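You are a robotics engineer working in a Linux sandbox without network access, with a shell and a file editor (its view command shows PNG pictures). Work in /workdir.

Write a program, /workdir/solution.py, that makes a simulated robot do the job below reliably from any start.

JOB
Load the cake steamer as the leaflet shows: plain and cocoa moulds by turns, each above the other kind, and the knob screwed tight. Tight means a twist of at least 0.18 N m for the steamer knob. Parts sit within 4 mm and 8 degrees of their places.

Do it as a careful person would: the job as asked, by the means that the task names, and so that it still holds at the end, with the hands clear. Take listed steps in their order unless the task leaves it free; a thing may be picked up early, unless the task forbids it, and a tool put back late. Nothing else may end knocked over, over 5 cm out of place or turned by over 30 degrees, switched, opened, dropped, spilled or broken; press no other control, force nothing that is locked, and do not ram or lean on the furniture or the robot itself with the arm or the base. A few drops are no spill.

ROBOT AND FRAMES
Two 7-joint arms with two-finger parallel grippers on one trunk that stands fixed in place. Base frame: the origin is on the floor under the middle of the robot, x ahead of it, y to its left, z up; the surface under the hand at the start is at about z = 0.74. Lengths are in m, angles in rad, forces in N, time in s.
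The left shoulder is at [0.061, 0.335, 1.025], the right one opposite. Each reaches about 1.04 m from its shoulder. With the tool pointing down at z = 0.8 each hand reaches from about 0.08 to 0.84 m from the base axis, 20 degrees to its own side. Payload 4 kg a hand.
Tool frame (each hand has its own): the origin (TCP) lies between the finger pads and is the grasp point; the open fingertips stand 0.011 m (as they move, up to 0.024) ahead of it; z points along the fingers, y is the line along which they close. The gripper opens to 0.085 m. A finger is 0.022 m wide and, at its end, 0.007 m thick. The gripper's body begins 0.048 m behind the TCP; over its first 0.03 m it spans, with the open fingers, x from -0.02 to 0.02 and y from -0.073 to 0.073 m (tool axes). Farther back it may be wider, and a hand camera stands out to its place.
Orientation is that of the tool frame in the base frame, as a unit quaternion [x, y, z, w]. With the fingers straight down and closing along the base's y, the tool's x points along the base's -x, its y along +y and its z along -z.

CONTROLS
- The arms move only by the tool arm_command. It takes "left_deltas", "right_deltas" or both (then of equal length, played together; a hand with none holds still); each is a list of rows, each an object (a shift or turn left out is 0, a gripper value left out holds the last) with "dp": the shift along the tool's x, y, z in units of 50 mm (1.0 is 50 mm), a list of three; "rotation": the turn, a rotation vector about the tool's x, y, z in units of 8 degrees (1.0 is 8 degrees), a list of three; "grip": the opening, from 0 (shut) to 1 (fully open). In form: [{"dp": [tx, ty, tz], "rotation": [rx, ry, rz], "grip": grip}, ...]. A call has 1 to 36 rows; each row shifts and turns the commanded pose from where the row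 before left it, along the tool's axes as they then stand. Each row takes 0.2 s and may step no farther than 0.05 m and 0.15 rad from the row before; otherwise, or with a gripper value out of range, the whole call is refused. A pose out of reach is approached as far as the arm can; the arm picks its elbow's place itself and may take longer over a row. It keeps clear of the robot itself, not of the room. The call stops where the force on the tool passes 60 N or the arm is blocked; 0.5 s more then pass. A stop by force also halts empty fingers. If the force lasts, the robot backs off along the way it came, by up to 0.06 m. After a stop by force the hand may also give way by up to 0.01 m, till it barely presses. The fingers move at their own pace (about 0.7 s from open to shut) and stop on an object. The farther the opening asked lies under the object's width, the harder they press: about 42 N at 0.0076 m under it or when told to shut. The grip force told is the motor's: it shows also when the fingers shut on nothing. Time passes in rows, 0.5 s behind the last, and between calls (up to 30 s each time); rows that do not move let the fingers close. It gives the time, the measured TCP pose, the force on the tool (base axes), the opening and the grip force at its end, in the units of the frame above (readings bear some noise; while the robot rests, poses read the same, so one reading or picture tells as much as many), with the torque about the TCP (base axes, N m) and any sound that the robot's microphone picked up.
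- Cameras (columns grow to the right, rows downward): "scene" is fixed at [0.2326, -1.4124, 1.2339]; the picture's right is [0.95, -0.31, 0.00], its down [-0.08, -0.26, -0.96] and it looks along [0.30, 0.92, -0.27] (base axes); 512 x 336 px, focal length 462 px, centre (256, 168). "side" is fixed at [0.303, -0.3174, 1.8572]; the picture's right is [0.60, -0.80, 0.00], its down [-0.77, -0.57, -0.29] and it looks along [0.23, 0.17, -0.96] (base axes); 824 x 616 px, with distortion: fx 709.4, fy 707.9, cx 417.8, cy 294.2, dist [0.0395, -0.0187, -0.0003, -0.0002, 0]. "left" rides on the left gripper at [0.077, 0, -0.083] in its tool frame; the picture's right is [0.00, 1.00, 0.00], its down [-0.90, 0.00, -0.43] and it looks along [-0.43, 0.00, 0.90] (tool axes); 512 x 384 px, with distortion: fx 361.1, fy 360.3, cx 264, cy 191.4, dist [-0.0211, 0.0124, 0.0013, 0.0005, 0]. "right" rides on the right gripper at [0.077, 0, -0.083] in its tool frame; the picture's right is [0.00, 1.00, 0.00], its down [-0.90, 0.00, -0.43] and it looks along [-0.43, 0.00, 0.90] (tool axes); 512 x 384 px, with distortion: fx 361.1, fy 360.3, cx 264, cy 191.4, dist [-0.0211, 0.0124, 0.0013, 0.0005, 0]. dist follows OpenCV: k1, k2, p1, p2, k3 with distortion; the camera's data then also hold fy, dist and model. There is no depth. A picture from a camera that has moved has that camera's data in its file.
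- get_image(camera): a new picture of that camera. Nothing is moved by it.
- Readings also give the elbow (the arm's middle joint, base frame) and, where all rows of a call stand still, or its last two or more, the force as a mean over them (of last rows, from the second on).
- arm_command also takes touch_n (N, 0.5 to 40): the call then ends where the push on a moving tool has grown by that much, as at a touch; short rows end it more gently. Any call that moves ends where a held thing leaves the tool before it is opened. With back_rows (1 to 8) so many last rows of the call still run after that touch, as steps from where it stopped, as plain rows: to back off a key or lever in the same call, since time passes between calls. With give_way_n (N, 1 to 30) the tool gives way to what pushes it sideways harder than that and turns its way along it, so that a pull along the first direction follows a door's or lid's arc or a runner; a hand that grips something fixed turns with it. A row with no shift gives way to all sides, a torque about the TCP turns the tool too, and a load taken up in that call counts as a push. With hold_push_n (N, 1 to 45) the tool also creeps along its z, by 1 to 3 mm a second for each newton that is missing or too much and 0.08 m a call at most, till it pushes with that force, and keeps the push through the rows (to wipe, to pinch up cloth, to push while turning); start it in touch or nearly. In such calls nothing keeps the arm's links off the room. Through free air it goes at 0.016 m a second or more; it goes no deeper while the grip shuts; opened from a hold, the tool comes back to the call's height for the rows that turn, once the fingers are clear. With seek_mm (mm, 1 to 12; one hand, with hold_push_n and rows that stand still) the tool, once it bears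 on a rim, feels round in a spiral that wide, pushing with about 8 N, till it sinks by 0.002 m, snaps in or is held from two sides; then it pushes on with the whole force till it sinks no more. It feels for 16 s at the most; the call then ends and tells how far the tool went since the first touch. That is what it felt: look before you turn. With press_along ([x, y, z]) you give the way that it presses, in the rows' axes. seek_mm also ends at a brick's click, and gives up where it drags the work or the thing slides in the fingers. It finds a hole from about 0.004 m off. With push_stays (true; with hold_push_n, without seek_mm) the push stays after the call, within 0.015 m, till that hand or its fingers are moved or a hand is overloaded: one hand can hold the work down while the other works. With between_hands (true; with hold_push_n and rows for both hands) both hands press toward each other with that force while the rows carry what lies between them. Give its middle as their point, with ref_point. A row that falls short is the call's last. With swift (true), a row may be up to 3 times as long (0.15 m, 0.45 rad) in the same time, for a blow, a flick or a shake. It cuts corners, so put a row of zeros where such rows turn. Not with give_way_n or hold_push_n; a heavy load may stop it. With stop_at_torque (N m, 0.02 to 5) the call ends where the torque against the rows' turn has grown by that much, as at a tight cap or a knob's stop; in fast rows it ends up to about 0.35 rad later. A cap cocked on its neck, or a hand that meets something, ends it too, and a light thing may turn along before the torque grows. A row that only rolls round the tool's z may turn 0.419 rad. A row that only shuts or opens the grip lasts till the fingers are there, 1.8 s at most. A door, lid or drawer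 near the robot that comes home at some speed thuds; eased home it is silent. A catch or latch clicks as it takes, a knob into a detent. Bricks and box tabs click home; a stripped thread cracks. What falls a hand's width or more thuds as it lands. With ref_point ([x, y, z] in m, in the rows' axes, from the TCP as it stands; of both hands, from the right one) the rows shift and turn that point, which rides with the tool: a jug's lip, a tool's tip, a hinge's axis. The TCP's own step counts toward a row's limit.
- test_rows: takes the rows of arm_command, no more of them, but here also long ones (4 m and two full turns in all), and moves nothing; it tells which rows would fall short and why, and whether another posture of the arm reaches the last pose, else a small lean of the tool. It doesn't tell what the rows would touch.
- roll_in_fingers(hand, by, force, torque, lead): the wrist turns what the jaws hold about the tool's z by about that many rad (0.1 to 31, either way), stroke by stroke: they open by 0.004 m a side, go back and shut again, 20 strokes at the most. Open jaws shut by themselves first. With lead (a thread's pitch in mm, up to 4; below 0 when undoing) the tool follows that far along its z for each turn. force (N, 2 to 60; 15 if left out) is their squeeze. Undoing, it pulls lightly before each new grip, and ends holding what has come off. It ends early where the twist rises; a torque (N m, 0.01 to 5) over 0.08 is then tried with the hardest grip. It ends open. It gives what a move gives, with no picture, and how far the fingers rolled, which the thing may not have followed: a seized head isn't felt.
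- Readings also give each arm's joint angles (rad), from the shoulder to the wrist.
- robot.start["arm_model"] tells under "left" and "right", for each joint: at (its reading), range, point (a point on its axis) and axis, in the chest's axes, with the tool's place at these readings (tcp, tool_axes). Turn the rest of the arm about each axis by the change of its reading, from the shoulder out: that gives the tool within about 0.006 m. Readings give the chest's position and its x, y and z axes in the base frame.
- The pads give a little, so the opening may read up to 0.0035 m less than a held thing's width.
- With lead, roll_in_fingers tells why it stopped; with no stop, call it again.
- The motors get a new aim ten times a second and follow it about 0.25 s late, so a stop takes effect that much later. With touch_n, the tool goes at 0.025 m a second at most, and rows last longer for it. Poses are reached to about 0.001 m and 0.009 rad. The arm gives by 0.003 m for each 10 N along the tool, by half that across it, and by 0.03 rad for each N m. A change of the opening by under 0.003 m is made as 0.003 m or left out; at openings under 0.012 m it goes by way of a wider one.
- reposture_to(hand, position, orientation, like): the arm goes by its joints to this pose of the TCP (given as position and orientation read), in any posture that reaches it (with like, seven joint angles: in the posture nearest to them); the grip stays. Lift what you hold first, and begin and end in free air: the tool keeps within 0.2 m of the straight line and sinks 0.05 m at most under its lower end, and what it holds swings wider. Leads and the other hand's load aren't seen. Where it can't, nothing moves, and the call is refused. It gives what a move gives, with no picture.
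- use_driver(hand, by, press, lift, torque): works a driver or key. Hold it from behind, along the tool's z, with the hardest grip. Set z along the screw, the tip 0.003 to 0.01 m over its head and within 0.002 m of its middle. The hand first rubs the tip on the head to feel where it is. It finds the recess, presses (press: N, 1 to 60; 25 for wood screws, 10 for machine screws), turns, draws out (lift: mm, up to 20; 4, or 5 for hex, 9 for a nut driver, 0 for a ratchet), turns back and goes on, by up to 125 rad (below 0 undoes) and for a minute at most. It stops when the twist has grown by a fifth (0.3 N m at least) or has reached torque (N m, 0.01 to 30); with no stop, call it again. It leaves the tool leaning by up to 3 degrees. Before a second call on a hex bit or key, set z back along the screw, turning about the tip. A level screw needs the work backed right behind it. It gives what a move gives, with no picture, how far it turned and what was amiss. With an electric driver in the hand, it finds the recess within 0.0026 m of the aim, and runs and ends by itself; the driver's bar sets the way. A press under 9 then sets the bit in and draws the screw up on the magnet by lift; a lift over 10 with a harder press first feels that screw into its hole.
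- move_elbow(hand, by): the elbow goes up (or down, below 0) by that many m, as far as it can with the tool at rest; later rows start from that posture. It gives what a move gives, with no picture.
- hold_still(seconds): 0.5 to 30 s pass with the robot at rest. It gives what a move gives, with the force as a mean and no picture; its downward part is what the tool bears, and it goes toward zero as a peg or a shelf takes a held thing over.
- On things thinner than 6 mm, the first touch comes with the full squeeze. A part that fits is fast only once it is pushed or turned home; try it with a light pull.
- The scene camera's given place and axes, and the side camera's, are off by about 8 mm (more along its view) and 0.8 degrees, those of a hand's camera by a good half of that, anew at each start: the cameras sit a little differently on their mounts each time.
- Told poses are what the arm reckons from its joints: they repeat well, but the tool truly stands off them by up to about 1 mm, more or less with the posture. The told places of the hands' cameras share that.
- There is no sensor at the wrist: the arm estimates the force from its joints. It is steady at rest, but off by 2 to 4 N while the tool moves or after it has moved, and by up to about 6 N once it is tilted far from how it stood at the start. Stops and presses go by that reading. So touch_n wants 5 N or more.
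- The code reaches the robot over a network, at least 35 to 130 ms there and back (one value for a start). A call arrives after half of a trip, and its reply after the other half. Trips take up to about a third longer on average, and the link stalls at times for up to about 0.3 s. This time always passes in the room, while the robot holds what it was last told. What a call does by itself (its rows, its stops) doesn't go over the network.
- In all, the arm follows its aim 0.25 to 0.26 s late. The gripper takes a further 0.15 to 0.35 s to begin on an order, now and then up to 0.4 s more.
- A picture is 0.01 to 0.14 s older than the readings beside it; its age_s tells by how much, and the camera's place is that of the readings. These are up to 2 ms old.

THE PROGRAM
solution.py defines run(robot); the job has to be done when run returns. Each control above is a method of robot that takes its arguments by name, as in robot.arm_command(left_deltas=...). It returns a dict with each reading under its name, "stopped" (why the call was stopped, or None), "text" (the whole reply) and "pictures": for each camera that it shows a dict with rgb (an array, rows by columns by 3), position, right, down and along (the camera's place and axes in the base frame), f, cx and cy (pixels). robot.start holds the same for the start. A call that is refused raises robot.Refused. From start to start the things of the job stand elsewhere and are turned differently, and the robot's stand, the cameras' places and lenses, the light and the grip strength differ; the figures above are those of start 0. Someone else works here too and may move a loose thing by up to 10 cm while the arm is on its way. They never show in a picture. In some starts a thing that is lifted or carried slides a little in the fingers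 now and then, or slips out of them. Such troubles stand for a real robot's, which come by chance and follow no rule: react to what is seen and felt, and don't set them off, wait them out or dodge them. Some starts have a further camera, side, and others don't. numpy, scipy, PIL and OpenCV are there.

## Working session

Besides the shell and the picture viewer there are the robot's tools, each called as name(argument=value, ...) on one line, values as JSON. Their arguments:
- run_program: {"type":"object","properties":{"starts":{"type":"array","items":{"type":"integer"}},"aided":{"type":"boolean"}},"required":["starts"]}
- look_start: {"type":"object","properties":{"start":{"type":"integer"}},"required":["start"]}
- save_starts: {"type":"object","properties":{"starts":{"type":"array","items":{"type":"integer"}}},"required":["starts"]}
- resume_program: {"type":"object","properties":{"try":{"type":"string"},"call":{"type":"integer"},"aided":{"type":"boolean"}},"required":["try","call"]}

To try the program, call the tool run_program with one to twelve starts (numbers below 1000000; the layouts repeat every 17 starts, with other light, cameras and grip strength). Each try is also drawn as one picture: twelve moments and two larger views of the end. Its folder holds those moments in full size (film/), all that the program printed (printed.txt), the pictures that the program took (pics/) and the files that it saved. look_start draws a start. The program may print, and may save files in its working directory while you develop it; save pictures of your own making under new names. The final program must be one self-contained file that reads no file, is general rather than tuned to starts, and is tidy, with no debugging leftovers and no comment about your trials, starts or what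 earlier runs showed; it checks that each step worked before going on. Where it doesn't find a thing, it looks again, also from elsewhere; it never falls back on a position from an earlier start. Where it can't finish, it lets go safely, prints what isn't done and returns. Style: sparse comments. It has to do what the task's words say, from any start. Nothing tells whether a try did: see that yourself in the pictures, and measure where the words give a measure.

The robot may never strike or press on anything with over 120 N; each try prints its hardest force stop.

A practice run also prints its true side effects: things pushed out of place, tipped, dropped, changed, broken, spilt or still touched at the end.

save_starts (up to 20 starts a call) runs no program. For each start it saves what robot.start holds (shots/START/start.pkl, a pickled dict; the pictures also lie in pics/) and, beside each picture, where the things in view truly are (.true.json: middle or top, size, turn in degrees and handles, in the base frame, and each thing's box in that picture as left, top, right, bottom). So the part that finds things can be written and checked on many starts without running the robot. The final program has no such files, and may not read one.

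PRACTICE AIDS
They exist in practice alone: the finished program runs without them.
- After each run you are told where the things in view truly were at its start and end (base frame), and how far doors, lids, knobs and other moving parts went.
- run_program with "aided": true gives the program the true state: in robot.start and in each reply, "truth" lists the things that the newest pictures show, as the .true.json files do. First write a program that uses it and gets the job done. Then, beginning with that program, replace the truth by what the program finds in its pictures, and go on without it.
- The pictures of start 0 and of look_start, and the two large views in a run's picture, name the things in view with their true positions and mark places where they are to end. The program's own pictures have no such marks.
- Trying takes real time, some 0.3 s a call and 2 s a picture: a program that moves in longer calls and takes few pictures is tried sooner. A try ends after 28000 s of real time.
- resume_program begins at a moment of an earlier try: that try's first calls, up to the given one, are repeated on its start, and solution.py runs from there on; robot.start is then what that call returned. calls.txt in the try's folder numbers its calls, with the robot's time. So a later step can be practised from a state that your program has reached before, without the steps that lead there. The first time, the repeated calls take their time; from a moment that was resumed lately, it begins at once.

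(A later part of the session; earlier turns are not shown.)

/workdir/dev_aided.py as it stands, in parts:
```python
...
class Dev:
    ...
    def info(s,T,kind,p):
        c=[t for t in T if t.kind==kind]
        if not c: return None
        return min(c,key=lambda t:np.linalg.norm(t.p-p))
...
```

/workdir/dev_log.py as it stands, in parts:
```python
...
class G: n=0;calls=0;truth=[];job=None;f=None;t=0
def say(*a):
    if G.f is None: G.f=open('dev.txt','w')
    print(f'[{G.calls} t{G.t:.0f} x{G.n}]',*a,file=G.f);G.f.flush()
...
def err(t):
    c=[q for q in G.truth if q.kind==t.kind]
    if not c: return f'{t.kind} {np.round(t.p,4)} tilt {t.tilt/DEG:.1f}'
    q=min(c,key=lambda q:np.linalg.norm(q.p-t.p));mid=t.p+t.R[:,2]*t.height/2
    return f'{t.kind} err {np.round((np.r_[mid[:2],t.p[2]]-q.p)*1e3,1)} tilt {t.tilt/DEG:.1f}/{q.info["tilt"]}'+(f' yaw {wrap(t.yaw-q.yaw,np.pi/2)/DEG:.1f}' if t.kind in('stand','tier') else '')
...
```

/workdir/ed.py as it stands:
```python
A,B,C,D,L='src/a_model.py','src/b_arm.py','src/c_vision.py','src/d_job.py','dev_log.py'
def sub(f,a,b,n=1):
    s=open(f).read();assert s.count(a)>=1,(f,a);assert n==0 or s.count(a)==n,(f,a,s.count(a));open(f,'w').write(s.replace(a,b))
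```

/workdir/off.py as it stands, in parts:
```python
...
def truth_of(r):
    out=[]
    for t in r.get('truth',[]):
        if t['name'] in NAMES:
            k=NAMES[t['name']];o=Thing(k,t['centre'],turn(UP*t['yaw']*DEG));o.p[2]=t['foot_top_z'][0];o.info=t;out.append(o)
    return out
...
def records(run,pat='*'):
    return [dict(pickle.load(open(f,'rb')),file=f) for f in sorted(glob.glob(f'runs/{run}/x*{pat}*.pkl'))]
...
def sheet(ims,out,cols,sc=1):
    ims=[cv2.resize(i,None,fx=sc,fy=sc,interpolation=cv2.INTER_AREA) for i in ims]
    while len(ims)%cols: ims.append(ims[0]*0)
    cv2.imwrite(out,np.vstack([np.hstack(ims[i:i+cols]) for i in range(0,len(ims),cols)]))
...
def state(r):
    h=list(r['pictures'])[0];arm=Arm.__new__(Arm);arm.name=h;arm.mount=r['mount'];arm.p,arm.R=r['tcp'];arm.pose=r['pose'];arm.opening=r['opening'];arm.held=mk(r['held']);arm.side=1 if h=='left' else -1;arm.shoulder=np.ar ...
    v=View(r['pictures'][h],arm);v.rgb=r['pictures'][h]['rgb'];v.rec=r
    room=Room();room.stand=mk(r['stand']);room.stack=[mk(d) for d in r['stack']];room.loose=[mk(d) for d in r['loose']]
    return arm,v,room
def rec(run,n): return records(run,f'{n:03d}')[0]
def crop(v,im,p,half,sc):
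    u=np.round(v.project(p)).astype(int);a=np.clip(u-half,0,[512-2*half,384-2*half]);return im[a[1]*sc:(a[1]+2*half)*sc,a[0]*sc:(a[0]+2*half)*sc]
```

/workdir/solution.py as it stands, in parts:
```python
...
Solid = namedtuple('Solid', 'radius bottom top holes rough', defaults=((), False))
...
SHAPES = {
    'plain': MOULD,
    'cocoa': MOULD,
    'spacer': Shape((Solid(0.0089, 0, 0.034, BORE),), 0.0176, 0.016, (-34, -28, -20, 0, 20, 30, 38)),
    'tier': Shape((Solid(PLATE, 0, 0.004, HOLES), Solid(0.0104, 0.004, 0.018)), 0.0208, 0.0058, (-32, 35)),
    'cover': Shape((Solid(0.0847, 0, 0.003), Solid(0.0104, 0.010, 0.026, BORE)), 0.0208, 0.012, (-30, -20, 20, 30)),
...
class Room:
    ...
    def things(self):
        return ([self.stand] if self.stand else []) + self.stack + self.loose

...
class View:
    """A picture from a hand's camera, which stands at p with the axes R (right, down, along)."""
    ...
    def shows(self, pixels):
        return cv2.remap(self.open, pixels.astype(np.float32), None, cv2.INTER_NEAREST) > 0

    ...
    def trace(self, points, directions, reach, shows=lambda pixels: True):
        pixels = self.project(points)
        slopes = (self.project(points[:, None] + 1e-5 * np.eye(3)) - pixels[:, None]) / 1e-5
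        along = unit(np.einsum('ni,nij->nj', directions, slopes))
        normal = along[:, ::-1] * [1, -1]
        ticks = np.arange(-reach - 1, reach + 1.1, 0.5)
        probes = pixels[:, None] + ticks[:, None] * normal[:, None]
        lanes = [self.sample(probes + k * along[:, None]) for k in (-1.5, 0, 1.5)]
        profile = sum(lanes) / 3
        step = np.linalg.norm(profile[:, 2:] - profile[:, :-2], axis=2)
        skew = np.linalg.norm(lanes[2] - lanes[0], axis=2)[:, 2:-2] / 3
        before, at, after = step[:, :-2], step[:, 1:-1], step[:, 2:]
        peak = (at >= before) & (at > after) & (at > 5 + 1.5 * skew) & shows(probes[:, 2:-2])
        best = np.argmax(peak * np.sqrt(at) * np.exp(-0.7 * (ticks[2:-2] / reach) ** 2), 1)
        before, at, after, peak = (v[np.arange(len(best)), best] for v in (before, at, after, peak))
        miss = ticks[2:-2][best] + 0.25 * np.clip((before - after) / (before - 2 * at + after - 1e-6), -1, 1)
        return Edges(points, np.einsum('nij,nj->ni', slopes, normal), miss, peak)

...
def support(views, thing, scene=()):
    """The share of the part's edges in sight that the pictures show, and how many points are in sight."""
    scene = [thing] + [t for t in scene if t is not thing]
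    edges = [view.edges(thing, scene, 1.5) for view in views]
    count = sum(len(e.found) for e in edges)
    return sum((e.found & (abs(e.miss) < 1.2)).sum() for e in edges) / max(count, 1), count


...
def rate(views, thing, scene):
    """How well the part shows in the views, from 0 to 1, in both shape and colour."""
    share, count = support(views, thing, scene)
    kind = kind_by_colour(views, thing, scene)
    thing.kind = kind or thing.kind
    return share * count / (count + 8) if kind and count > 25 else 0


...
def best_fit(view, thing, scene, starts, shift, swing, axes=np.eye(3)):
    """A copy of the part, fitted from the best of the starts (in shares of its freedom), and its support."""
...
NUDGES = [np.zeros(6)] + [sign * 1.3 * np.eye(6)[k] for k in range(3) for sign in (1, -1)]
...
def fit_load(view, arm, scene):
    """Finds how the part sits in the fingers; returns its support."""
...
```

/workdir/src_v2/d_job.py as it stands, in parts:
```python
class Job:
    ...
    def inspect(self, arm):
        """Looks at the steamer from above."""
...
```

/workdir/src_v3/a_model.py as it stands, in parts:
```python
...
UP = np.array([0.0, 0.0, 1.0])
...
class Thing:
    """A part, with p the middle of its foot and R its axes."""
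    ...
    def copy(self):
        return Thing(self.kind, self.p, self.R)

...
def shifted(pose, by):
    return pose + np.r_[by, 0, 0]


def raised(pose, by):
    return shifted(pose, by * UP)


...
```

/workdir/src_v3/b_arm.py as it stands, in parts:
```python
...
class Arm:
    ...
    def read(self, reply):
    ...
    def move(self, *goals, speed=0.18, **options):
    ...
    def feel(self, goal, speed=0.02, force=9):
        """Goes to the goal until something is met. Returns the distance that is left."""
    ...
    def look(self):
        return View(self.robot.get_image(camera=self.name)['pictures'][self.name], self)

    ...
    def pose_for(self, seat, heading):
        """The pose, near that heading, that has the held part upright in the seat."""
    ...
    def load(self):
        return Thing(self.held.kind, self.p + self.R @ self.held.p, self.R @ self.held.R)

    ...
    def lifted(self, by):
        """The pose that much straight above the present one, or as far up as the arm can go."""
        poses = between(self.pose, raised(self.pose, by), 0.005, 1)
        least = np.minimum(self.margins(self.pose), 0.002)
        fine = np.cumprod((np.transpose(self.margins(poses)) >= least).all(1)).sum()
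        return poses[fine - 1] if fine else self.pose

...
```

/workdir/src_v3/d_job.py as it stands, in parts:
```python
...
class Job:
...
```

```bash
cd /workdir && cat > t27.py <<'EOF'
from off import *
import re
for s in(1,2,3,4,5,6,7):
    run=f'023_start{s}';L=pickle.load(open(f'runs/{run}/log.pkl','rb'));recs=records(run,'place')
    for line in open(f'runs/{run}/dev.txt'):
        m=re.match(r'\[(\d+) t\d+ x(\d+)\]\s+thread (\w+)',line)
        if not m: continue
        call,x,ok=int(m[1]),int(m[2]),m[3]
        r=[q for q in recs if q['call']<call][-1];h=list(r['pictures'])[0];T=truth_of(r)
        k=[t for t in T if t.kind=='knob'][0];st=[t for t in truth_of(rec(run,x)) if t.kind=='stand'][0]
        out=[]
        for c in range(r['call'],call):
            kw,rep=L[c][1],L[c][2]
            if L[c][0]=='arm_command':
                p=np.array(rep[h+'_position']);out.append(np.round((k.p+p-r['tcp'][0]-np.r_[st.p[:2],.74+.178])*1e3,1).tolist())
        print(s,ok,'tilt',k.info['tilt'],out[1:-2])
EOF
python3 t27.py
```

```text
1 True tilt 0 [[0.7, 0.6, 19.8], [0.0, -0.4, 9.8], [-0.5, 0.1, 5.7], [-0.1, 2.9, 5.5], [-0.2, 2.9, 5.5], [2.2, 4.6, 5.0]]
2 False tilt 0 [[1.6, -0.2, 19.9], [2.2, 0.3, 10.4], [2.2, 0.4, 10.4], [2.9, 0.8, 10.4], [3.0, 0.8, 10.4], [4.1, -0.1, 10.2]]
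2 False tilt 0 [[3.4, 1.3, 10.3], [3.4, 1.4, 10.3], [4.7, -0.5, 10.6], [4.7, -0.6, 10.5], [6.3, -2.1, 10.4]]
2 False tilt 0 [[2.2, 2.4, 10.4], [2.2, 2.4, 10.4], [3.0, 1.6, 10.3], [3.0, 1.6, 10.3], [4.0, 0.6, 10.4]]
2 False tilt 0 [[1.2, -0.8, 10.8], [1.2, -0.8, 10.8], [2.0, -1.4, 10.8], [2.1, -1.4, 10.8], [2.9, -2.3, 10.8]]
2 True tilt 0 [[-1.0, 0.9, 20.3], [-1.1, 0.5, 6.5], [-1.1, 0.5, 6.5], [-1.6, 0.3, 6.4], [-1.6, 0.3, 6.4], [-2.1, 0.6, 6.2]]
3 True tilt 0 [[-2.1, -1.5, 19.2], [-2.2, -1.3, 10.3], [-2.2, -1.4, 10.3], [-2.1, 0.3, 10.5], [-2.1, 0.4, 10.5], [-0.5, -0.1, 5.7]]
4 False tilt 0 [[-2.1, -1.8, 22.5], [-2.4, -1.9, 9.9], [-2.3, -1.9, 9.9], [-3.3, 1.6, 10.1], [-3.5, 1.7, 10.1], [-2.4, 5.5, 10.2]]
4 True tilt 10 [[0.7, -8.1, 1.9], [0.6, -8.1, 1.9], [0.2, -5.0, 1.7], [0.1, -5.0, 1.7], [1.9, -2.4, 1.6]]
5 True tilt 0 [[-1.0, -0.5, 16.9], [-0.5, -0.3, 5.6], [-0.5, -0.4, 5.6], [-3.5, 1.1, 5.3], [-3.5, 1.0, 5.3], [-4.3, 4.0, 5.4]]
6 False tilt 0 [[0.6, 2.0, 18.6], [1.0, 2.3, 10.2], [1.1, 2.5, 10.1], [1.2, 2.9, 9.8], [1.4, 2.9, 9.7], [0.6, 4.2, 6.2]]
6 False tilt 0 [[5.4, -1.1, 10.1], [5.5, -1.1, 10.1], [6.2, -1.3, 10.3], [6.3, -1.3, 10.3], [7.4, -0.9, 10.0]]
6 False tilt 1 [[4.6, -0.9, 10.6], [5.0, -0.9, 10.7], [5.6, -1.1, 10.6], [5.9, -1.0, 10.5], [7.4, -1.9, 10.3]]
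6 False tilt 2 [[2.7, -4.5, 9.7], [2.7, -4.6, 9.7], [2.6, -3.9, 9.7], [3.4, -3.9, 9.8], [4.7, -3.3, 9.8]]
6 False tilt 0 [[2.2, 1.6, 20.7], [2.7, 1.3, 10.6], [3.0, 1.4, 10.6], [4.4, 1.0, 10.5], [4.9, 0.8, 10.5], [5.8, -0.2, 10.4]]
6 False tilt 0 [[4.2, -0.7, 11.2], [4.3, -0.7, 11.2], [4.8, -1.3, 11.1], [4.8, -1.3, 11.1], [5.2, -2.2, 11.1]]
6 False tilt 0 [[0.9, 1.6, 10.1], [1.0, 1.7, 10.1], [2.2, 0.7, 10.3], [1.9, 0.8, 10.3], [3.0, 0.2, 10.2]]
6 True tilt 1 [[0.4, -1.0, 5.2], [0.4, -0.9, 5.1], [0.1, -0.7, 5.0], [0.1, -0.6, 5.0], [0.3, 0.1, 5.0]]
7 True tilt 0 [[0.2, -0.3, 18.4], [0.1, -0.3, 9.6], [0.2, -0.2, 9.5], [-0.4, -0.7, 5.6], [0.1, -1.4, 5.4], [0.1, -1.4, 5.4], [-0.1, -2.4, 5.4]]
```

```bash
cd /workdir && sed -n 139,142p runs/023_start2/dev.txt | cut -c1-200; sed -n 405,412p runs/023_start2/calls.txt | cut -c1-200; cat mk.sh
cat > /tmp/seek.py <<'EOF'
def work(job):
    arm=job.arms[1];room=job.room
    r=G.rec0
    arm.held=Thing(*r)
    def show(tag):
        say(tag,np.round(arm.p,4),np.round(arm.force,1),arm.reply['stopped'],arm.reply['text'][-420:].replace('\n',' | '))
    v=arm.look();say(err(arm.load()),err(room.stand))
    seat=room.seat(13);room.turned=0
    for off in ([0.001,0.001,0],[-0.003,-0.002,0],[0,0,0]):
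        pose=shifted(arm.pose_for(seat,arm.pose[3]),np.array(off))
        arm.move(raised(pose,.013),speed=.05)
        left=arm.feel(pose,speed=.012);show('feel')
        rep=job.robot.arm_command(right_deltas=[{}],hold_push_n=8,seek_mm=4,press_along=(arm.R.T@-UP).tolist())
        arm.read(rep);arm.aim=(arm.p,arm.R);show('seek');say(rep['text'])
        arm.look();k=[t for t in G.truth if t.kind=='knob'][0];say(k.info['centre'],k.info['tilt'],err(arm.load()),err(room.stand))
        arm.move(arm.lifted(.015),speed=.05);show('up')
    job.tight=True
Job.work=work;Job.leave=lambda j:None
EOF
python3 - <<'EOF'
from off import *
r=rec('023_start2',122);print(r['tag'],r['call'],r['held'])
r=rec('023_start2',121);print(r['tag'],r['call'],r['held'])
open('/tmp/seek.py','a').write(f"G.rec0=pickle.loads({pickle.dumps(r['held'])!r})\n")
EOF
python3 resume.py 023_start2 121 /tmp/seek.py
```

```text
[403 t696 x120]   feel left 1.2 F [-1.   2.2 -0.5]
[407 t703 x121]   load 0.70/0.59 knob err [-0.3 -0.3 -0.2] tilt 0.3/0 moved [-0.4 -0.1 -0.1] w 0.0313 prior  err [ 0.  -0.1 -0.3] tilt 0.3/0
[409 t710 x122]   stack 0.83/200 stand err [-0.8  1.1  0.5] tilt 0.0/0 yaw -0.2 | sleeve err [-0.7  1.   0.6] tilt 0.0/0 s=0.75/64
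[411 t712 x122]   feel left 4.9 F [-1.8 -0.4  6.9]
405 699.0 s arm_command
406 703.1 s arm_command
407 703.2 s get_image
408 709.7 s arm_command
409 709.8 s get_image
410 710.7 s arm_command
411 712.5 s arm_command
412 713.6 s arm_command
#!/bin/bash
cd /workdir; cat src/a_model.py src/b_arm.py src/c_vision.py src/d_job.py "$@" > solution.py; python3 -m py_compile solution.py
look_across 409 None
place 407 ('knob', array([0.00090881, 0.        , 0.03261887]), array([[ 0.64413735,  0.76490566, -0.00253012],
       [ 0.76490566, -0.64411937,  0.00543797],
       [ 0.00252983, -0.0054381 , -0.99998201]]))
resume at call 407 place 13
```

resume_program(try="023_start2", call=406, aided=true)

```text
start 2: the program ran to its end; ended at 755 s after 18 calls; force stops 0; side effects: st knob is still touched; picture: runs/024_start2/film.png
truly, at the start (base frame, m): steamer stand middle [0.622, -0.062, 0.834], turned 81.0 degrees; steamer tier middle [0.656, 0.275, 0.753], turned -91.0 degrees; drip cover middle [0.667, -0.385, 0.757], turned -90.0 degrees; spacer tube middle [0.669, 0.123, 0.761], turned 114.0 degrees; spacer tube middle [0.673, -0.218, 0.761], turned 160.0 degrees; grip sleeve middle [0.73, 0.14, 0.754], turned -96.0 degrees; plain batter mould middle [0.503, 0.239, 0.76], turned -91.0 degrees; cocoa batter mould middle [0.501, 0.149, 0.76], turned -91.0 degrees; cocoa batter mould middle [0.586, 0.14, 0.76], turned -91.0 degrees; plain batter mould middle [0.495, 0.313, 0.76], turned 162.0 degrees; cocoa batter mould middle [0.609, -0.227, 0.76], turned -122.0 degrees; plain batter mould middle [0.515, -0.435, 0.76], turned -90.0 degrees; plain batter mould middle [0.534, -0.326, 0.76], turned -85.0 degrees; cocoa batter mould middle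 [0.379, -0.242, 0.756], turned -1.0 degrees; steamer knob middle [0.727, -0.245, 0.753], turned -90.0 degrees; black baking tray middle [0.603, 0.232, 0.746], turned -91.0 degrees
truly, at the end (base frame, m): steamer stand middle [0.621, -0.055, 0.834], turned 81.0 degrees; steamer tier middle [0.621, -0.054, 0.829], turned 171.0 degrees; drip cover middle [0.621, -0.054, 0.885], turned -90.0 degrees; spacer tube middle [0.621, -0.054, 0.855], turned 115.0 degrees; spacer tube middle [0.621, -0.055, 0.803], turned 159.0 degrees; grip sleeve middle [0.621, -0.054, 0.908], turned -93.0 degrees; plain batter mould middle [0.662, -0.024, 0.771], turned -91.0 degrees; cocoa batter mould middle [0.58, -0.085, 0.822], turned -89.0 degrees; cocoa batter mould middle [0.59, -0.012, 0.77], turned -111.0 degrees; plain batter mould middle [0.589, -0.012, 0.822], turned 166.0 degrees; cocoa batter mould middle [0.652, -0.097, 0.771], turned -122.0 degrees; plain batter mould middle [0.578, -0.085, 0.771], turned -90.0 degrees; plain batter mould middle [0.653, -0.097, 0.822], turned -75.0 degrees; cocoa batter mould middle [0.663, -0.024, 0.822], turned -101.0 degrees; steamer knob middle [0.625, -0.063, 0.952], turned -89.0 degrees; steamer leaflet middle [0.87, -0.065, 0.873], turned -90.0 degrees
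```

```bash
cd /workdir && cat runs/024_start2/dev.txt | cut -c1-900
```

```text
[1 t0 x1] knob err [ 0.  -0.1 -0.3] tilt 0.3/0 stand err [1.1 0.9 0.6] tilt 0.0/0 yaw 0.6
[3 t706 x1]   feel left 4.5 F [-2.4  1.1  6.7]
[3 t706 x1] feel [ 0.6259 -0.0614  0.9605] [-2.4  1.1  6.7] None 1, 0.002] | right_contact_force: [-2.4, 1.1, 6.7] | right_torque: [-0.17, -0.19, 0.09] | right_grip_width: 0.0313 | right_gripper_force: 36.0 | right_joint angles: [0.438, 0.846, -0.014, 0.834, 0.012, 1.464, 0.424] | right_elbow: [0.3482, -0.202, 1.3041] | right joints allow a turn about the tool's z of: [3.84, -2.967] | chest position: [-0.0003, -0.0001, 1.0248] | chest axes: [[1.0, 0.0, 0.0002], [0.0, 1.0, 0.0], [-0.0002, 0.0, 1.0]]
[4 t712 x1]   stopped: stopped in row 1 (right hand): it sank and bears again, or is held from two sides; the commanded pose is now the measured one
[4 t712 x1] seek [ 0.6229 -0.0629  0.9556] [-2.7  0.3  0.3] stopped in row 1 (right hand): it sank and bears again, or is held from two sides; the commanded pose is now the measured one , 1.426, 0.415] | right_elbow: [0.3428, -0.203, 1.309] | right joints allow a turn about the tool's z of: [3.84, -2.967] | the right tool went since the first touch: [-0.0029, -0.0017, -0.0051] | chest position: [-0.0001, -0.0001, 1.0248] | chest axes: [[1.0, 0.0, 0.0], [0.0, 1.0, 0.0], [0.0, 0.0, 1.0]] | stopped in row 1 (right hand): it sank and bears again, or is held from two sides; the commanded pose is now the measured one
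[4 t712 x1] t: 712.3
left_position: [0.4004, 0.44, 1.0384]
left_orientation: [0.766, -0.643, 0.001, 0.001]
left_contact_force: [1.0, 0.2, -1.3]
left_mean force: [1.06, 0.12, -1.44]
left_torque: [0.01, 0.36, -0.1]
left_grip_width: 0.0853
left_gripper_force: 0.1
left_joint angles: [-0.328, 0.138, -0.01, 1.737, -0.002, 1.267, 1.714]
left_elbow: [0.1131, 0.354, 1.442]
right_position: [0.6229, -0.0629, 0.9556]
right_orientation: [0.907, 0.42, 0.002, 0.004]
right_contact_force: [-2.7, 0.3, 0.3]
right_mean force: [-0.84, 1.09, 7.16]
right_torque: [-0.05, -0.35, 0.0]
right_grip_width: 0.0313
right_gripper_force: 35.8
right_joint angles: [0.44, 0.831, -0.014, 0.881, 0.019, 1.426, 0.415]
right_elbow: [0.3428, -0.203, 1.309]
right joints allow a turn about the tool's z of: [3.84, -2.967]
the right tool went since the first touch: [-0.0029, -0.0017, -0.0051]
chest position: [-0.0001, -0.0001, 1.0248]
chest axes: [[1.0, 0.0, 0.0], [0.0, 1.0, 0.0], [0.0, 0.0, 1.0]]
stopped in row 1 (right hand): it sank and bears again, or is held from two sides; the commanded pose is now the measured one
[5 t712 x2] [0.623, -0.062, 0.933] 0 knob err [ 0.7 -0.4 -1. ] tilt 0.3/0 stand err [ 2.1 -0.1  0.6] tilt 0.0/0 yaw 0.6
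[6 t713 x2] up [ 0.6234 -0.0631  0.9706] [-1.9  0.4  1.8] None .42, 0.0, 0.0] | right_contact_force: [-1.9, 0.4, 1.8] | right_torque: [-0.06, -0.2, 0.12] | right_grip_width: 0.0313 | right_gripper_force: 35.7 | right_joint angles: [0.435, 0.829, -0.017, 0.833, 0.014, 1.478, 0.419] | right_elbow: [0.3441, -0.204, 1.3091] | right joints allow a turn about the tool's z of: [3.84, -2.967] | chest position: [0.0, -0.0001, 1.0248] | chest axes: [[1.0, 0.0, -0.0001], [0.0, 1.0, 0.0], [0.0001, 0.0, 1.0]]
[8 t716 x2]   feel left 4.4 F [-2.8  2.9  8.6]
[8 t716 x2] feel [ 0.6219 -0.0646  0.9604] [-2.8  2.9  8.6] None 01, 0.002] | right_contact_force: [-2.8, 2.9, 8.6] | right_torque: [-0.38, -0.46, 0.21] | right_grip_width: 0.0313 | right_gripper_force: 36.5 | right_joint angles: [0.433, 0.827, -0.017, 0.873, 0.016, 1.442, 0.421] | right_elbow: [0.3429, -0.2049, 1.31] | right joints allow a turn about the tool's z of: [3.84, -2.967] | chest position: [-0.0002, -0.0001, 1.0248] | chest axes: [[1.0, 0.0, 0.0001], [0.0, 1.0, 0.0], [-0.0001, 0.0, 1.0]]
[9 t733 x2] seek [ 0.6241 -0.0607  0.9559] [-5.5 -6.5  8.9] None 44, 0.11] | right_grip_width: 0.0307 | right_gripper_force: 35.7 | right_joint angles: [0.447, 0.859, -0.012, 0.822, 0.026, 1.478, 0.393] | right_elbow: [0.3499, -0.197, 1.3] | right joints allow a turn about the tool's z of: [3.84, -2.967] | the right tool went since the first touch: [0.0023, 0.0039, -0.0045] | chest position: [-0.0003, -0.0003, 1.0248] | chest axes: [[1.0, 0.0, 0.0002], [0.0, 1.0, 0.0002], [-0.0002, -0.0002, 1.0]]
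[9 t733 x2] t: 732.6
left_position: [0.4002, 0.4398, 1.0386]
left_orientation: [0.766, -0.643, 0.002, 0.0]
left_contact_force: [0.3, 1.1, -1.0]
left_mean force: [0.25, 1.02, -0.94]
left_torque: [-0.12, 0.23, -0.07]
left_grip_width: 0.0853
left_gripper_force: 0.0
left_joint angles: [-0.328, 0.138, -0.01, 1.737, -0.002, 1.267, 1.714]
left_elbow: [0.1131, 0.354, 1.442]
right_position: [0.6241, -0.0607, 0.9559]
right_orientation: [0.911, 0.413, -0.008, 0.009]
right_contact_force: [-5.5, -6.5, 8.9]
right_mean force: [-1.97, 0.63, 8.54]
right_torque: [-0.18, -0.44, 0.11]
right_grip_width: 0.0307
right_gripper_force: 35.7
right_joint angles: [0.447, 0.859, -0.012, 0.822, 0.026, 1.478, 0.393]
right_elbow: [0.3499, -0.197, 1.3]
right joints allow a turn about the tool's z of: [3.84, -2.967]
the right tool went since the first touch: [0.0023, 0.0039, -0.0045]
chest position: [-0.0003, -0.0003, 1.0248]
chest axes: [[1.0, 0.0, 0.0002], [0.0, 1.0, 0.0002], [-0.0002, -0.0002, 1.0]]
[10 t733 x3] [0.624, -0.061, 0.934] 1 knob err [ 0.6  0.4 -0.7] tilt 1.1/1 stand err [ 2.1 -0.1  1.6] tilt 0.0/1 yaw -0.4
[12 t734 x3] up [ 0.6224 -0.061   0.9669] [-1.4  0.9  0.4] None  -0.013, 0.005] | right_contact_force: [-1.4, 0.9, 0.4] | right_torque: [-0.08, -0.2, 0.09] | right_grip_width: 0.0307 | right_gripper_force: 35.7 | right_joint angles: [0.443, 0.859, -0.016, 0.787, 0.021, 1.524, 0.396] | right_elbow: [0.3502, -0.1981, 1.2997] | right joints allow a turn about the tool's z of: [3.665, -2.967] | chest position: [-0.0001, -0.0001, 1.0248] | chest axes: [[1.0, 0.0, 0.0], [0.0, 1.0, 0.0], [0.0, 0.0, 1.0]]
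[14 t737 x3]   feel left 3.7 F [-3.2 -0.4  7.8]
[14 t737 x3] feel [ 0.6249 -0.0624  0.9597] [-3.2 -0.4  7.8] None 002, 0.0] | right_contact_force: [-3.2, -0.4, 7.8] | right_torque: [0.02, -0.35, 0.25] | right_grip_width: 0.0307 | right_gripper_force: 36.3 | right_joint angles: [0.431, 0.843, -0.023, 0.841, 0.017, 1.463, 0.405] | right_elbow: [0.348, -0.2041, 1.3049] | right joints allow a turn about the tool's z of: [3.84, -2.967] | chest position: [-0.0002, -0.0001, 1.0248] | chest axes: [[1.0, 0.0, 0.0001], [0.0, 1.0, 0.0], [-0.0001, 0.0, 1.0]]
[15 t754 x3] seek [ 0.625  -0.0635  0.9599] [-1.  -0.6  8.8] None 6, -0.31, 0.11] | right_grip_width: 0.0307 | right_gripper_force: 35.6 | right_joint angles: [0.431, 0.833, -0.024, 0.864, 0.023, 1.44, 0.384] | right_elbow: [0.345, -0.205, 1.308] | right joints allow a turn about the tool's z of: [3.84, -2.967] | the right tool went since the first touch: [0.0, -0.0009, 0.0] | chest position: [-0.0002, -0.0002, 1.0248] | chest axes: [[1.0, 0.0, 0.0001], [0.0, 1.0, 0.0001], [-0.0001, -0.0001, 1.0]]
[15 t754 x3] t: 753.6
left_position: [0.4003, 0.4399, 1.0385]
left_orientation: [0.766, -0.643, 0.001, 0.001]
left_contact_force: [0.5, 0.8, 0.0]
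left_mean force: [0.59, 0.83, -0.09]
left_torque: [-0.03, 0.25, -0.04]
left_grip_width: 0.0853
left_gripper_force: 0.0
left_joint angles: [-0.328, 0.138, -0.01, 1.737, -0.002, 1.267, 1.714]
left_elbow: [0.1131, 0.354, 1.442]
right_position: [0.625, -0.0635, 0.9599]
right_orientation: [0.914, 0.405, 0.003, 0.002]
right_contact_force: [-1.0, -0.6, 8.8]
right_mean force: [-1.64, 1.04, 8.83]
right_torque: [-0.36, -0.31, 0.11]
right_grip_width: 0.0307
right_gripper_force: 35.6
right_joint angles: [0.431, 0.833, -0.024, 0.864, 0.023, 1.44, 0.384]
right_elbow: [0.345, -0.205, 1.308]
right joints allow a turn about the tool's z of: [3.84, -2.967]
the right tool went since the first touch: [0.0, -0.0009, 0.0]
chest position: [-0.0002, -0.0002, 1.0248]
chest axes: [[1.0, 0.0, 0.0001], [0.0, 1.0, 0.0001], [-0.0001, -0.0001, 1.0]]
[16 t754 x4] [0.625, -0.063, 0.938] 0 knob err [ 0.8  0.1 -1.7] tilt 0.4/0 stand err [ 4.1 -7.1  0.6] tilt 0.0/0 yaw 0.6
[18 t755 x4] up [ 0.6252 -0.063   0.9745] [-1.7  0.9 -0.7] None 001, -0.002] | right_contact_force: [-1.7, 0.9, -0.7] | right_torque: [-0.1, -0.34, 0.05] | right_grip_width: 0.0307 | right_gripper_force: 36.0 | right_joint angles: [0.428, 0.833, -0.028, 0.815, 0.017, 1.491, 0.387] | right_elbow: [0.345, -0.2059, 1.3082] | right joints allow a turn about the tool's z of: [3.665, -2.967] | chest position: [0.0, -0.0001, 1.0248] | chest axes: [[1.0, 0.0, -0.0001], [0.0, 1.0, 0.0], [0.0001, 0.0, 1.0]]
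[18 t755 x4] end, real 195 cpu 1
```

```bash
cd /workdir && python3 - <<'EOF'
import pickle,re,glob
for d in sorted(glob.glob('runs/02[0-3]_start*')):
    try: lines=open(d+'/dev.txt').read().split('\n');L=pickle.load(open(d+'/log.pkl','rb'))
    except: continue
    on=False;out=[]
    for l in lines:
        if '== 12' in l: on=True;h=l.split()[6];out.append(l.split('] ')[1])
        if '== 13' in l: on=False
        if on and ('feel' in l or 'stopped' in l):
            c=int(l[1:].split()[0]);r=L[c-1][2]
            out.append((l.split('] ',1)[1].strip()[:22],r[h+'_grip_width'],r[h+'_gripper_force']))
    print(d,*out,sep='\n    ')
EOF
```

```text
runs/020_start0
runs/020_start2
runs/020_start3
runs/020_start4
runs/021_start0
    == 12 sleeve left cost 0.28 lean -30 h 120->120
    ('feel left 0.5 F [1.  1', 0.0367, 0.2)
    ('feel left 0.9 F [0.5 2', 0.0241, 31.0)
    ('feel left 0.7 F [ 1.5 ', 0.0241, 31.7)
runs/021_start2
runs/021_start3
runs/021_start4
    == 12 sleeve left cost 0.28 lean -20 h 160->160
    ('feel left 1.2 F [ 1.2 ', 0.0364, 0.1)
    ('feel left 0.3 F [0.9 0', 0.0223, 31.6)
    ('feel left 0.5 F [ 0.5 ', 0.0223, 31.6)
runs/022_start0
runs/023_start1
    == 12 sleeve left cost 0.27 lean -20 h 140->140
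    ('feel left 0.3 F [-1.6 ', 0.0365, 0.1)
    ('feel left 0.7 F [-1.4 ', 0.024, 28.5)
    ('feel left 1.1 F [ 0.1 ', 0.024, 29.1)
runs/023_start2
    == 12 sleeve left cost 0.25 lean -20 h 110->110
    ('feel left 0.8 F [1.  1', 0.036, 0.2)
    ('stopped: stopped in ro', 0.0223, 21.4)
    ('stopped: stopped in ro', 0.0223, 20.8)
    ('feel left 9.5 F [-0.3 ', 0.0223, 20.8)
    ('stopped: stopped in ro', 0.0223, 21.0)
    ('stopped: stopped in ro', 0.0223, 21.5)
    ('feel left 7.9 F [-1.8 ', 0.0223, 21.5)
    ('stopped: stopped in ro', 0.0223, 21.7)
    ('feel left 0.5 F [-4.6 ', 0.0223, 20.9)
runs/023_start3
    == 12 sleeve left cost 0.24 lean -20 h 100->100
    ('feel left 0.7 F [0.5 1', 0.036, 0.0)
    ('feel left 0.5 F [-0.2 ', 0.0237, 16.0)
    ('feel left 0.4 F [-0.7 ', 0.0237, 15.4)
runs/023_start4
    == 12 sleeve left cost 0.28 lean -20 h 160->160
    ('feel left 0.7 F [ 0.8 ', 0.0364, 0.1)
    ('feel left 0.6 F [ 1.5 ', 0.0223, 31.8)
    ('feel left 1.0 F [ 0.9 ', 0.0223, 31.9)
runs/023_start5
    == 12 sleeve left cost 0.25 lean -20 h 110->110
    ('feel left 0.7 F [-1.5 ', 0.0363, 0.1)
    ('feel left 1.1 F [-0.4 ', 0.0239, 25.6)
    ('feel left 0.5 F [0.  0', 0.0239, 25.9)
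runs/023_start6
    == 12 sleeve right cost 0.49 lean -30 h -110->-110
    ('feel left 0.1 F [ 0.3 ', 0.0367, 0.0)
    ('feel left 0.4 F [-1.  ', 0.0225, 20.9)
    ('feel left 0.3 F [-1.  ', 0.0225, 21.3)
runs/023_start7
    == 12 sleeve left cost 0.24 lean -20 h 100->100
    ('feel left 0.6 F [-2.1 ', 0.0359, 0.0)
    ('feel left 1.8 F [-4.4 ', 0.0235, 42.1)
    ('feel left 0.9 F [-4.4 ', 0.0235, 42.9)
runs/023_start8
    == 12 sleeve left cost 0.27 lean -20 h 150->150
    ('feel left 0.7 F [-0.1 ', 0.0369, 0.1)
    ('feel left 1.1 F [0.7 0', 0.0239, 29.2)
    ('feel left 1.1 F [0.2 0', 0.0239, 28.7)
```

```bash
cd /workdir && cat > t28.py <<'EOF'
from off import *
ims=[]
for s in range(1,9):
    recs=[r for r in records(f'023_start{s}') if r['tag'] in('pick','place')]
    a=[r for r in recs if r['tag']=='pick' and len(r['stack'])==13][:1]+[r for r in recs if r['tag']=='place' and r['held'] and r['held'][0]=='knob' and len(r['stack'])==13][:1]
    for r in a+[None]*(2-len(a)):
        if r is None: ims.append(ims[0]*0);continue
        arm,v,room=state(r);k=[t for t in truth_of(r) if t.kind=='knob'][0]
        im=cv2.resize(v.rgb[...,::-1],None,fx=3,fy=3,interpolation=cv2.INTER_CUBIC)
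        im=(255*(im/255)**.55).astype(np.uint8)
        c=crop(v,im,k.p+UP*.009,60,3).copy();cv2.putText(c,f'{s} {r["tag"]}',(5,22),0,.7,(0,255,255),2);ims.append(c)
sheet(ims,'v.png',4)
EOF
python3 t28.py
```

```text
(no output)
```

View /workdir/v.png

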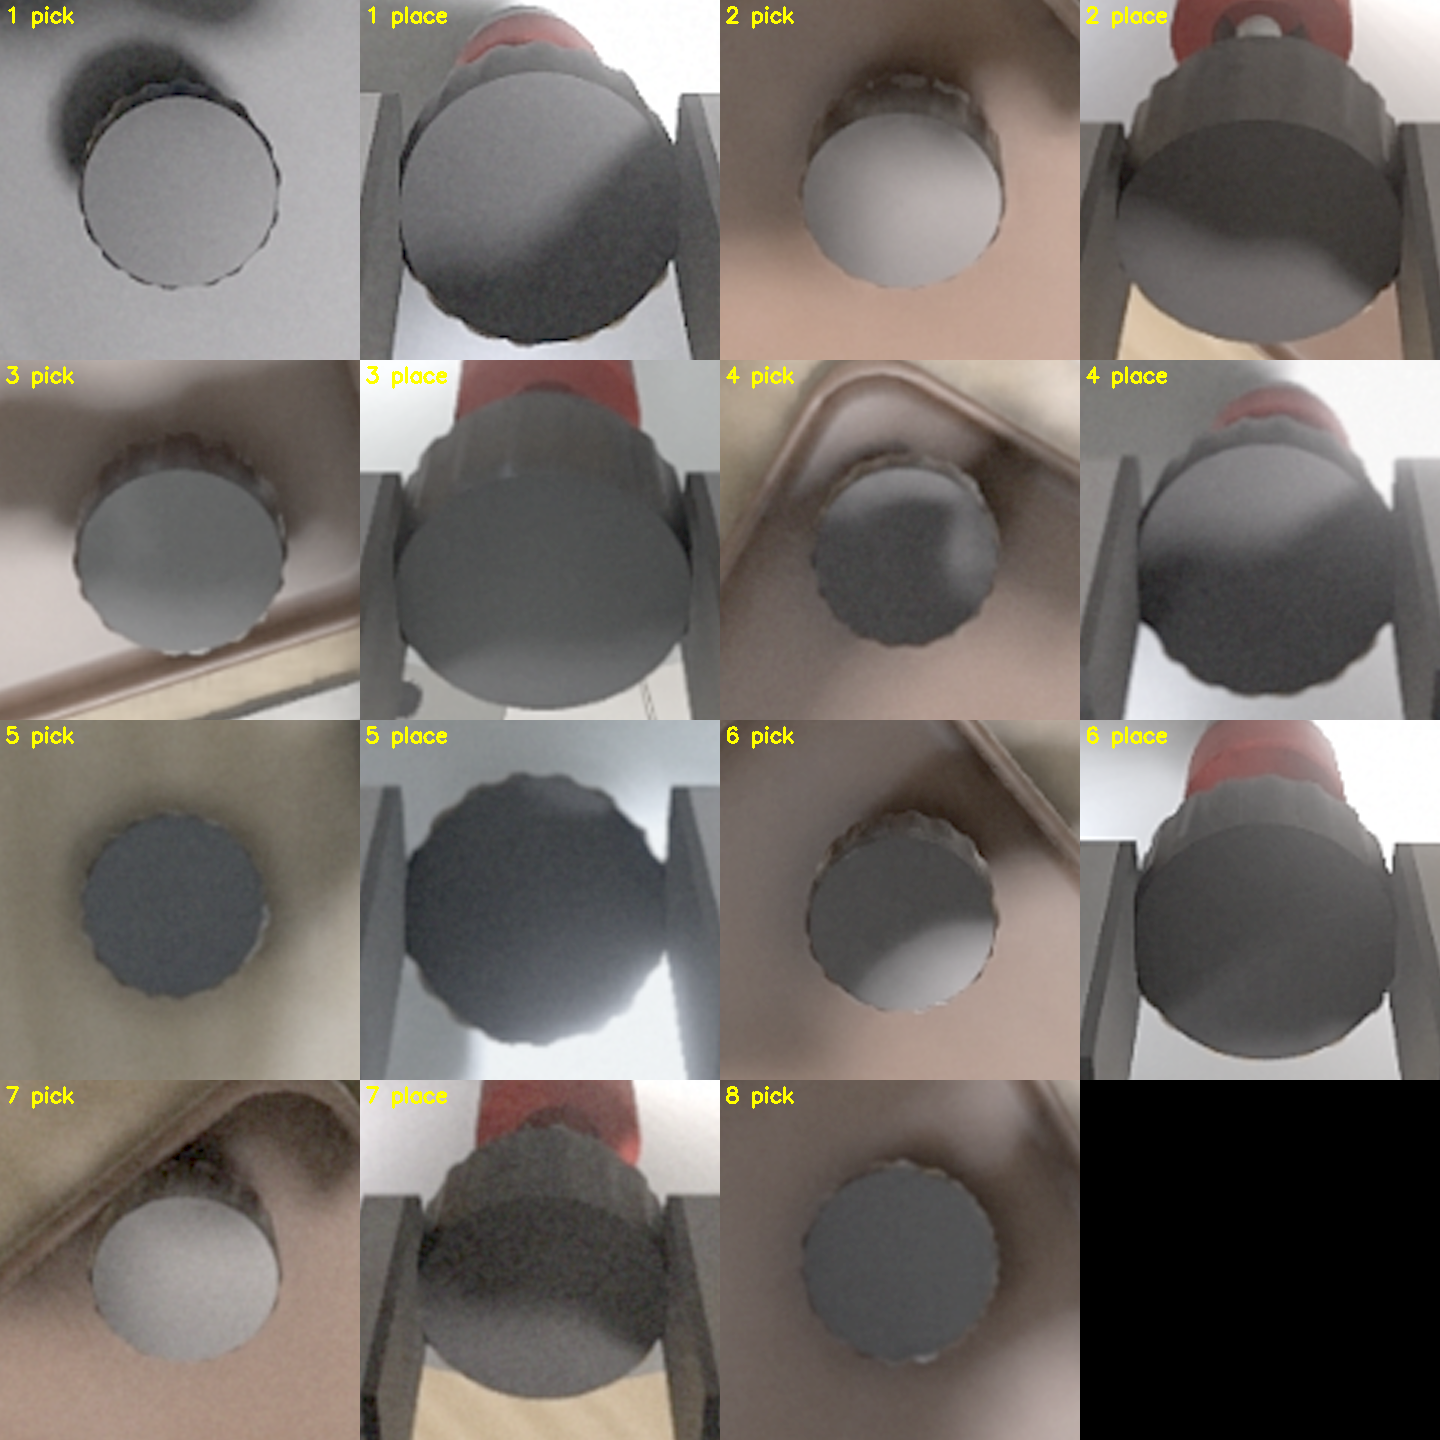

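```bash
cd /workdir && grep -h recognise runs/023_start*/dev.txt | grep kno | sed 's/.*\(kno[0-9.]*\).*/\1/' | tr '\n' ' '; echo; grep -h "refind" runs/023_start*/dev.txt | awk '{print $5}' | sort | uniq -c | head -20 | tr '\n' ';'
cat > t29.py <<'EOF'
from off import *
import solution as S, inspect, textwrap
src=textwrap.dedent(inspect.getsource(View.trace)).replace('at > 5 + 1.5 * skew','at > TH(self,profile) + 1.5 * skew')
exec(src,S.__dict__);View.trace=S.trace
def noise(v):
    d=v.rgb.astype(np.float32);l=cv2.filter2D(d,-1,np.array([[1,-2,1],[-2,4,-2],[1,-2,1]],np.float32))
    return np.mean(np.minimum(abs(l),4*np.median(abs(l))+1))/6/.8
modes={'5':lambda v,p:5,'3':lambda v,p:3,'rel':lambda v,p:np.clip(.07*p[:,2:-2].mean(2),2.5,5)}
for s in range(1,9):
    r=[r for r in records(f'023_start{s}','pick') if len(r['stack'])==13][0]
    arm,v,room=state(r);k=[t for t in room.loose if t.kind=='knob'][0];scene=[t for t in room.things() if t is not k]
    out=[]
    for m,f in modes.items():
        S.TH=f;sc=[]
        for off in [(0,0)]+[(.04*np.cos(a),.04*np.sin(a)) for a in np.arange(0,6.2,1.05)]+[(.012*np.cos(a),.012*np.sin(a)) for a in np.arange(0,6.2,1.6)]:
            t=k.copy();t.p[:2]+=off;seen=best_fit(v,t,scene,NUDGES,.0012,(0,0,1))[0];sh,c=support([v],seen,scene);sc.append(sh*c/(c+8))
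        out.append(f'{m}: {sc[0]:.2f} far {max(sc[1:7]):.2f} near {max(sc[7:]):.2f}')
    print(s,f'noise {noise(v):.2f}',*out,sep=' | ')
EOF
./mk.sh; python3 t29.py
```

```text
kno0.84 kno0.89 kno0.87 kno0.85 kno0.83 kno0.67 kno0.80 kno0.87 kno0.85 kno0.85 kno0.91 kno0.91 kno0.92 kno0.83 kno0.80 kno0.83 kno0.83 kno0.81 kno0.82 kno0.76 
      1 0.47;      3 0.55;      1 0.56;      1 0.57;      1 0.58;      1 0.62;      1 0.63;      3 0.65;      1 0.69;      2 0.70;      2 0.71;      5 0.72;      4 0.73;      2 0.76;      2 0.77;      5 0.78;      3 0.79;      3 0.80;      3 0.81;      3 0.82;1 | noise 1.01 | 5: 0.85 far 0.23 near 0.45 | 3: 0.86 far 0.41 near 0.46 | rel: 0.86 far 0.34 near 0.45
2 | noise 0.57 | 5: 0.72 far 0.28 near 0.10 | 3: 0.74 far 0.32 near 0.18 | rel: 0.74 far 0.34 near 0.10
3 | noise 0.53 | 5: 0.65 far 0.16 near 0.12 | 3: 0.70 far 0.22 near 0.14 | rel: 0.72 far 0.16 near 0.11
4 | noise 0.74 | 5: 0.57 far 0.13 near 0.24 | 3: 0.61 far 0.13 near 0.30 | rel: 0.64 far 0.13 near 0.30
5 | noise 0.70 | 5: 0.47 far 0.04 near 0.00 | 3: 0.61 far 0.11 near 0.04 | rel: 0.64 far 0.04 near 0.00
6 | noise 0.58 | 5: 0.56 far 0.13 near 0.15 | 3: 0.70 far 0.17 near 0.22 | rel: 0.70 far 0.13 near 0.23
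7 | noise 1.08 | 5: 0.72 far 0.16 near 0.10 | 3: 0.78 far 0.22 near 0.18 | rel: 0.76 far 0.19 near 0.17
8 | noise 0.52 | 5: 0.39 far 0.25 near 0.01 | 3: 0.47 far 0.27 near 0.04 | rel: 0.48 far 0.25 near 0.03
```

```bash
cd /workdir && python3 - <<'EOF'
from ed import *
sub(C,"""        peak = (at >= before) & (at > after) & (at > 5 + 1.5 * skew) & shows(probes[:, 2:-2])
""","""        faintest = np.clip(0.07 * profile[:, 2:-2].mean(2), 2.5, 5) + 1.5 * skew
        peak = (at >= before) & (at > after) & (at > faintest) & shows(probes[:, 2:-2])
""")
EOF
./mk.sh; cat > t30.py <<'EOF'
from off import *
import solution as S
def shape(*sol): return SHAPES['knob']._replace(solids=sol)
V={'152':shape(Solid(.0152,.0005,.018)),'155':shape(Solid(.0155,.0005,.018)),
 '157/152':shape(Solid(.0157,0,.0005),Solid(.0152,.0005,.0175,rough=True),Solid(.0152,.0175,.018)),
 '157/154':shape(Solid(.0157,0,.0005),Solid(.0154,.0005,.0175,rough=True),Solid(.0154,.0175,.018))}
R=[r for s in range(1,9) for r in [q for q in records(f'023_start{s}','pick') if len(q['stack'])==13][:1]]
P=[r for s in range(1,8) for r in [q for q in records(f'023_start{s}','place') if len(q['stack'])==13 and q['held']][:1]]
for n,sh in V.items():
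    SHAPES['knob']=sh;print(n)
    o=[]
    for r in R:
        arm,v,room=state(r);k=[t for t in room.loose if t.kind=='knob'][0];scene=[t for t in room.things() if t is not k];q=[t for t in truth_of(r) if t.kind=='knob'][0]
        seen=k
        for i in range(3): seen=best_fit(v,seen,scene,NUDGES,.0012,(0,0,1))[0]
        o.append((rate([v],seen,scene),*(seen.p-q.p)*1e3))
    print(np.round(np.transpose(o),2))
    o=[]
    for r in P:
        arm,v,room=state(r);q=[t for t in truth_of(r) if t.kind=='knob'][0]
        for i in range(3): s=fit_load(v,arm,room.things())
        o.append((s,*(arm.load().p-q.p)*1e3))
    print(np.round(np.transpose(o),2))
EOF
python3 t30.py
```

```text
152
[[ 0.86  0.74  0.72  0.67  0.67  0.69  0.78  0.47]
 [ 0.02  0.32  0.34 -0.68 -1.54 -0.94  0.84  1.13]
 [ 0.   -0.06 -0.18 -1.1   0.53 -1.06 -0.02  0.44]
 [ 0.32 -1.19 -1.18 -0.14  2.01 -0.42 -0.29 -1.74]]
[[ 0.81  0.86  0.66  0.85  0.97  0.75  0.8 ]
 [-0.4  -1.27  1.83 -4.13 -0.65 -0.58 -0.48]
 [ 0.15 -1.28 -0.61 -2.94  0.54 -1.18 -1.05]
 [-0.08 -1.47 -1.66 -2.31  1.62 -0.23 -1.71]]
155
[[ 0.86  0.73  0.73  0.7   0.61  0.68  0.64  0.58]
 [-0.27 -0.13  1.1  -0.86 -1.44 -1.02  0.68  0.87]
 [-0.32 -0.55 -0.45 -1.43  0.51 -1.41 -0.27  0.38]
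 [-0.77 -2.05 -2.59 -1.24  1.12 -0.59 -0.15 -2.27]]
[[ 0.82  0.84  0.69  0.81  0.97  0.75  0.8 ]
 [-0.94 -1.93  3.31 -0.91 -0.69 -1.27 -1.02]
 [-0.01 -1.95 -1.1  -1.2   0.42 -1.99 -1.72]
 [-1.95 -2.73 -3.61 -1.05  0.82 -2.33 -3.1 ]]
157/152
[[ 0.89  0.73  0.64  0.72  0.64  0.62  0.7   0.52]
 [-0.33  0.32  0.35 -0.66 -1.61 -0.98  0.81  1.  ]
 [-0.03 -0.02 -0.12 -1.17  0.4  -1.23  0.09  0.3 ]
 [ 0.42 -1.16 -1.17 -0.15  1.8  -0.63 -0.21 -1.91]]
[[ 0.88  0.78  0.68  0.84  0.96  0.77  0.77]
 [-0.48 -2.14  3.64 -0.74 -0.74 -1.46 -1.1 ]
 [ 0.19 -2.3  -1.37 -0.92  0.07 -2.18 -1.85]
 [-0.12 -2.65 -3.58 -0.1   1.79 -1.78 -2.71]]
157/154
[[ 0.87  0.75  0.71  0.7   0.6   0.69  0.61  0.54]
 [-0.31 -0.09  0.88 -0.84 -1.59 -0.94  0.68  0.85]
 [-0.25 -0.42 -0.32 -1.3   0.42 -1.46 -0.03  0.37]
 [-0.38 -2.04 -2.14 -0.92  1.13 -0.46 -0.11 -2.02]]
[[ 0.86  0.83  0.7   0.81  0.97  0.77  0.81]
 [-0.77 -2.25  3.78 -0.88 -0.73 -0.89 -1.19]
 [ 0.13 -2.35 -1.34 -1.1   0.31 -1.48 -1.93]
 [-1.01 -3.04 -3.96 -0.72  0.87 -1.05 -3.18]]
```

```bash
cd /workdir && sed -i "s/^V={.*/V={'150':shape(Solid(.015,.0005,.018)),'151':shape(Solid(.0151,.001,.018)),'150b':shape(Solid(.015,.0,.018)),/; /157\/152/d; s/^ '157\/154'.*/}/" t30.py && python3 t30.py; grep -A14 "== 13" runs/023_start4/dev.txt | cut -c1-170
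```

```text
150
[[ 0.87  0.74  0.69  0.55  0.61  0.62  0.8   0.5 ]
 [-0.16  0.83 -0.13 -0.04 -1.38 -0.69  1.13  1.37]
 [ 0.27  0.42 -0.05 -1.8   0.3  -0.85  0.29  0.48]
 [-0.27  0.02 -0.33 -0.74  1.98  0.26  0.17 -1.72]]
[[ 0.8   0.8   0.64  0.85  0.96  0.75  0.8 ]
 [-0.07 -0.11  1.61 -3.73 -0.6  -0.35  0.07]
 [ 0.18 -0.13 -0.51 -2.7   0.79 -0.87 -0.47]
 [ 0.77  0.2  -1.23 -0.98  3.18  0.6  -0.58]]
151
[[ 0.87  0.78  0.72  0.64  0.63  0.66  0.8   0.48]
 [-0.01  0.59  0.03 -0.63 -1.52 -0.8   0.96  1.26]
 [ 0.14  0.18 -0.06 -1.09  0.46 -0.95  0.11  0.47]
 [ 0.42 -0.56 -0.61 -0.21  2.21 -0.12 -0.19 -1.72]]
[[ 0.82  0.81  0.7   0.85  0.96  0.77  0.8 ]
 [-0.2  -0.3   1.46 -3.91 -0.63 -0.43  0.58]
 [ 0.19 -0.22 -0.41 -2.81  0.71 -0.98  0.19]
 [ 0.41 -0.08 -1.18 -1.62  2.78  0.26  0.11]]
150b
[[ 0.87  0.75  0.67  0.57  0.58  0.63  0.75  0.5 ]
 [-0.16  0.83 -0.1  -0.24 -1.35 -0.73  1.11  1.36]
 [ 0.26  0.42 -0.06 -1.62  0.22 -0.87  0.28  0.5 ]
 [-0.29  0.01 -0.35 -0.63  1.92  0.22  0.16 -1.7 ]]
[[ 0.81  0.73  0.67  0.83  0.97  0.77  0.75]
 [-0.1  -1.24  1.7  -3.73 -0.61 -0.38  0.75]
 [ 0.17 -1.33 -0.59 -2.71  0.77 -0.91  0.42]
 [ 0.72 -1.2  -1.32 -0.95  3.28  0.53  0.51]]
[389 t682 x117] == 13 knob right cost 0.10 lean -20 h -150->-150
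[392 t688 x118]   refind 0.57 moved [-1.2 -1.2  0.5] knob err [-0.1 -1.6 -1.2] tilt 0.0/0
[395 t693 x118]   feel left 1.6 F [-2.2  0.7 -1.2]
[399 t698 x119]   load 0.85/0.85 knob err [-2.6 -2.1 -2.2] tilt 10.8/0 moved [-4.  -0.  -0.2] w 0.0317 prior  err [-0.8 -1.  -1.1] tilt 0.1/0
[401 t706 x120]   stack 0.76/203 stand err [-1.1  0.5  0.1] tilt 0.0/0 yaw -1.9 | sleeve err [-1.1  1.5 -0. ] tilt 0.0/0 s=0.45/64
[403 t709 x120]   feel left 2.1 F [-4.4 -0.3  3.8]
[404 t710 x120]   feel left 5.0 F [-5.6 -0.9  6.7]
[406 t713 x120]   feel left 5.0 F [-2.5 -0.8  4.7]
[409 t716 x120]   thread False [(0.9623, 4.7), (0.9624, 4.7), (0.9657, 0.2), (0.9622, 0.6)]
[411 t717 x121]   load 0.58/0.58 knob err [ 0.2 -1.   4.6] tilt 7.9/10 moved [ 4.1  0.  -1. ] w 0.0317 prior  err [-0.9  0.4  1.7] tilt 0.4/10
[412 t717 x122]   stack 0.69/203 stand err [-1.1  0.4  0.1] tilt 0.0/0 yaw -1.9 | sleeve err [-1.1  1.3  0.2] tilt 0.0/0 s=0.45/64
[414 t723 x122]   feel left 1.6 F [-1.4  0.5  0.4]
[415 t724 x122]   feel left 5.0 F [-2.5 -0.1  5.8]
[417 t726 x122]   feel left 5.0 F [-2.3  1.4  5.5]
[420 t730 x122]   thread True [(0.9573, 5.5), (0.9572, 3.5), (0.9573, -5.3), (0.9573, -2.5)]
```

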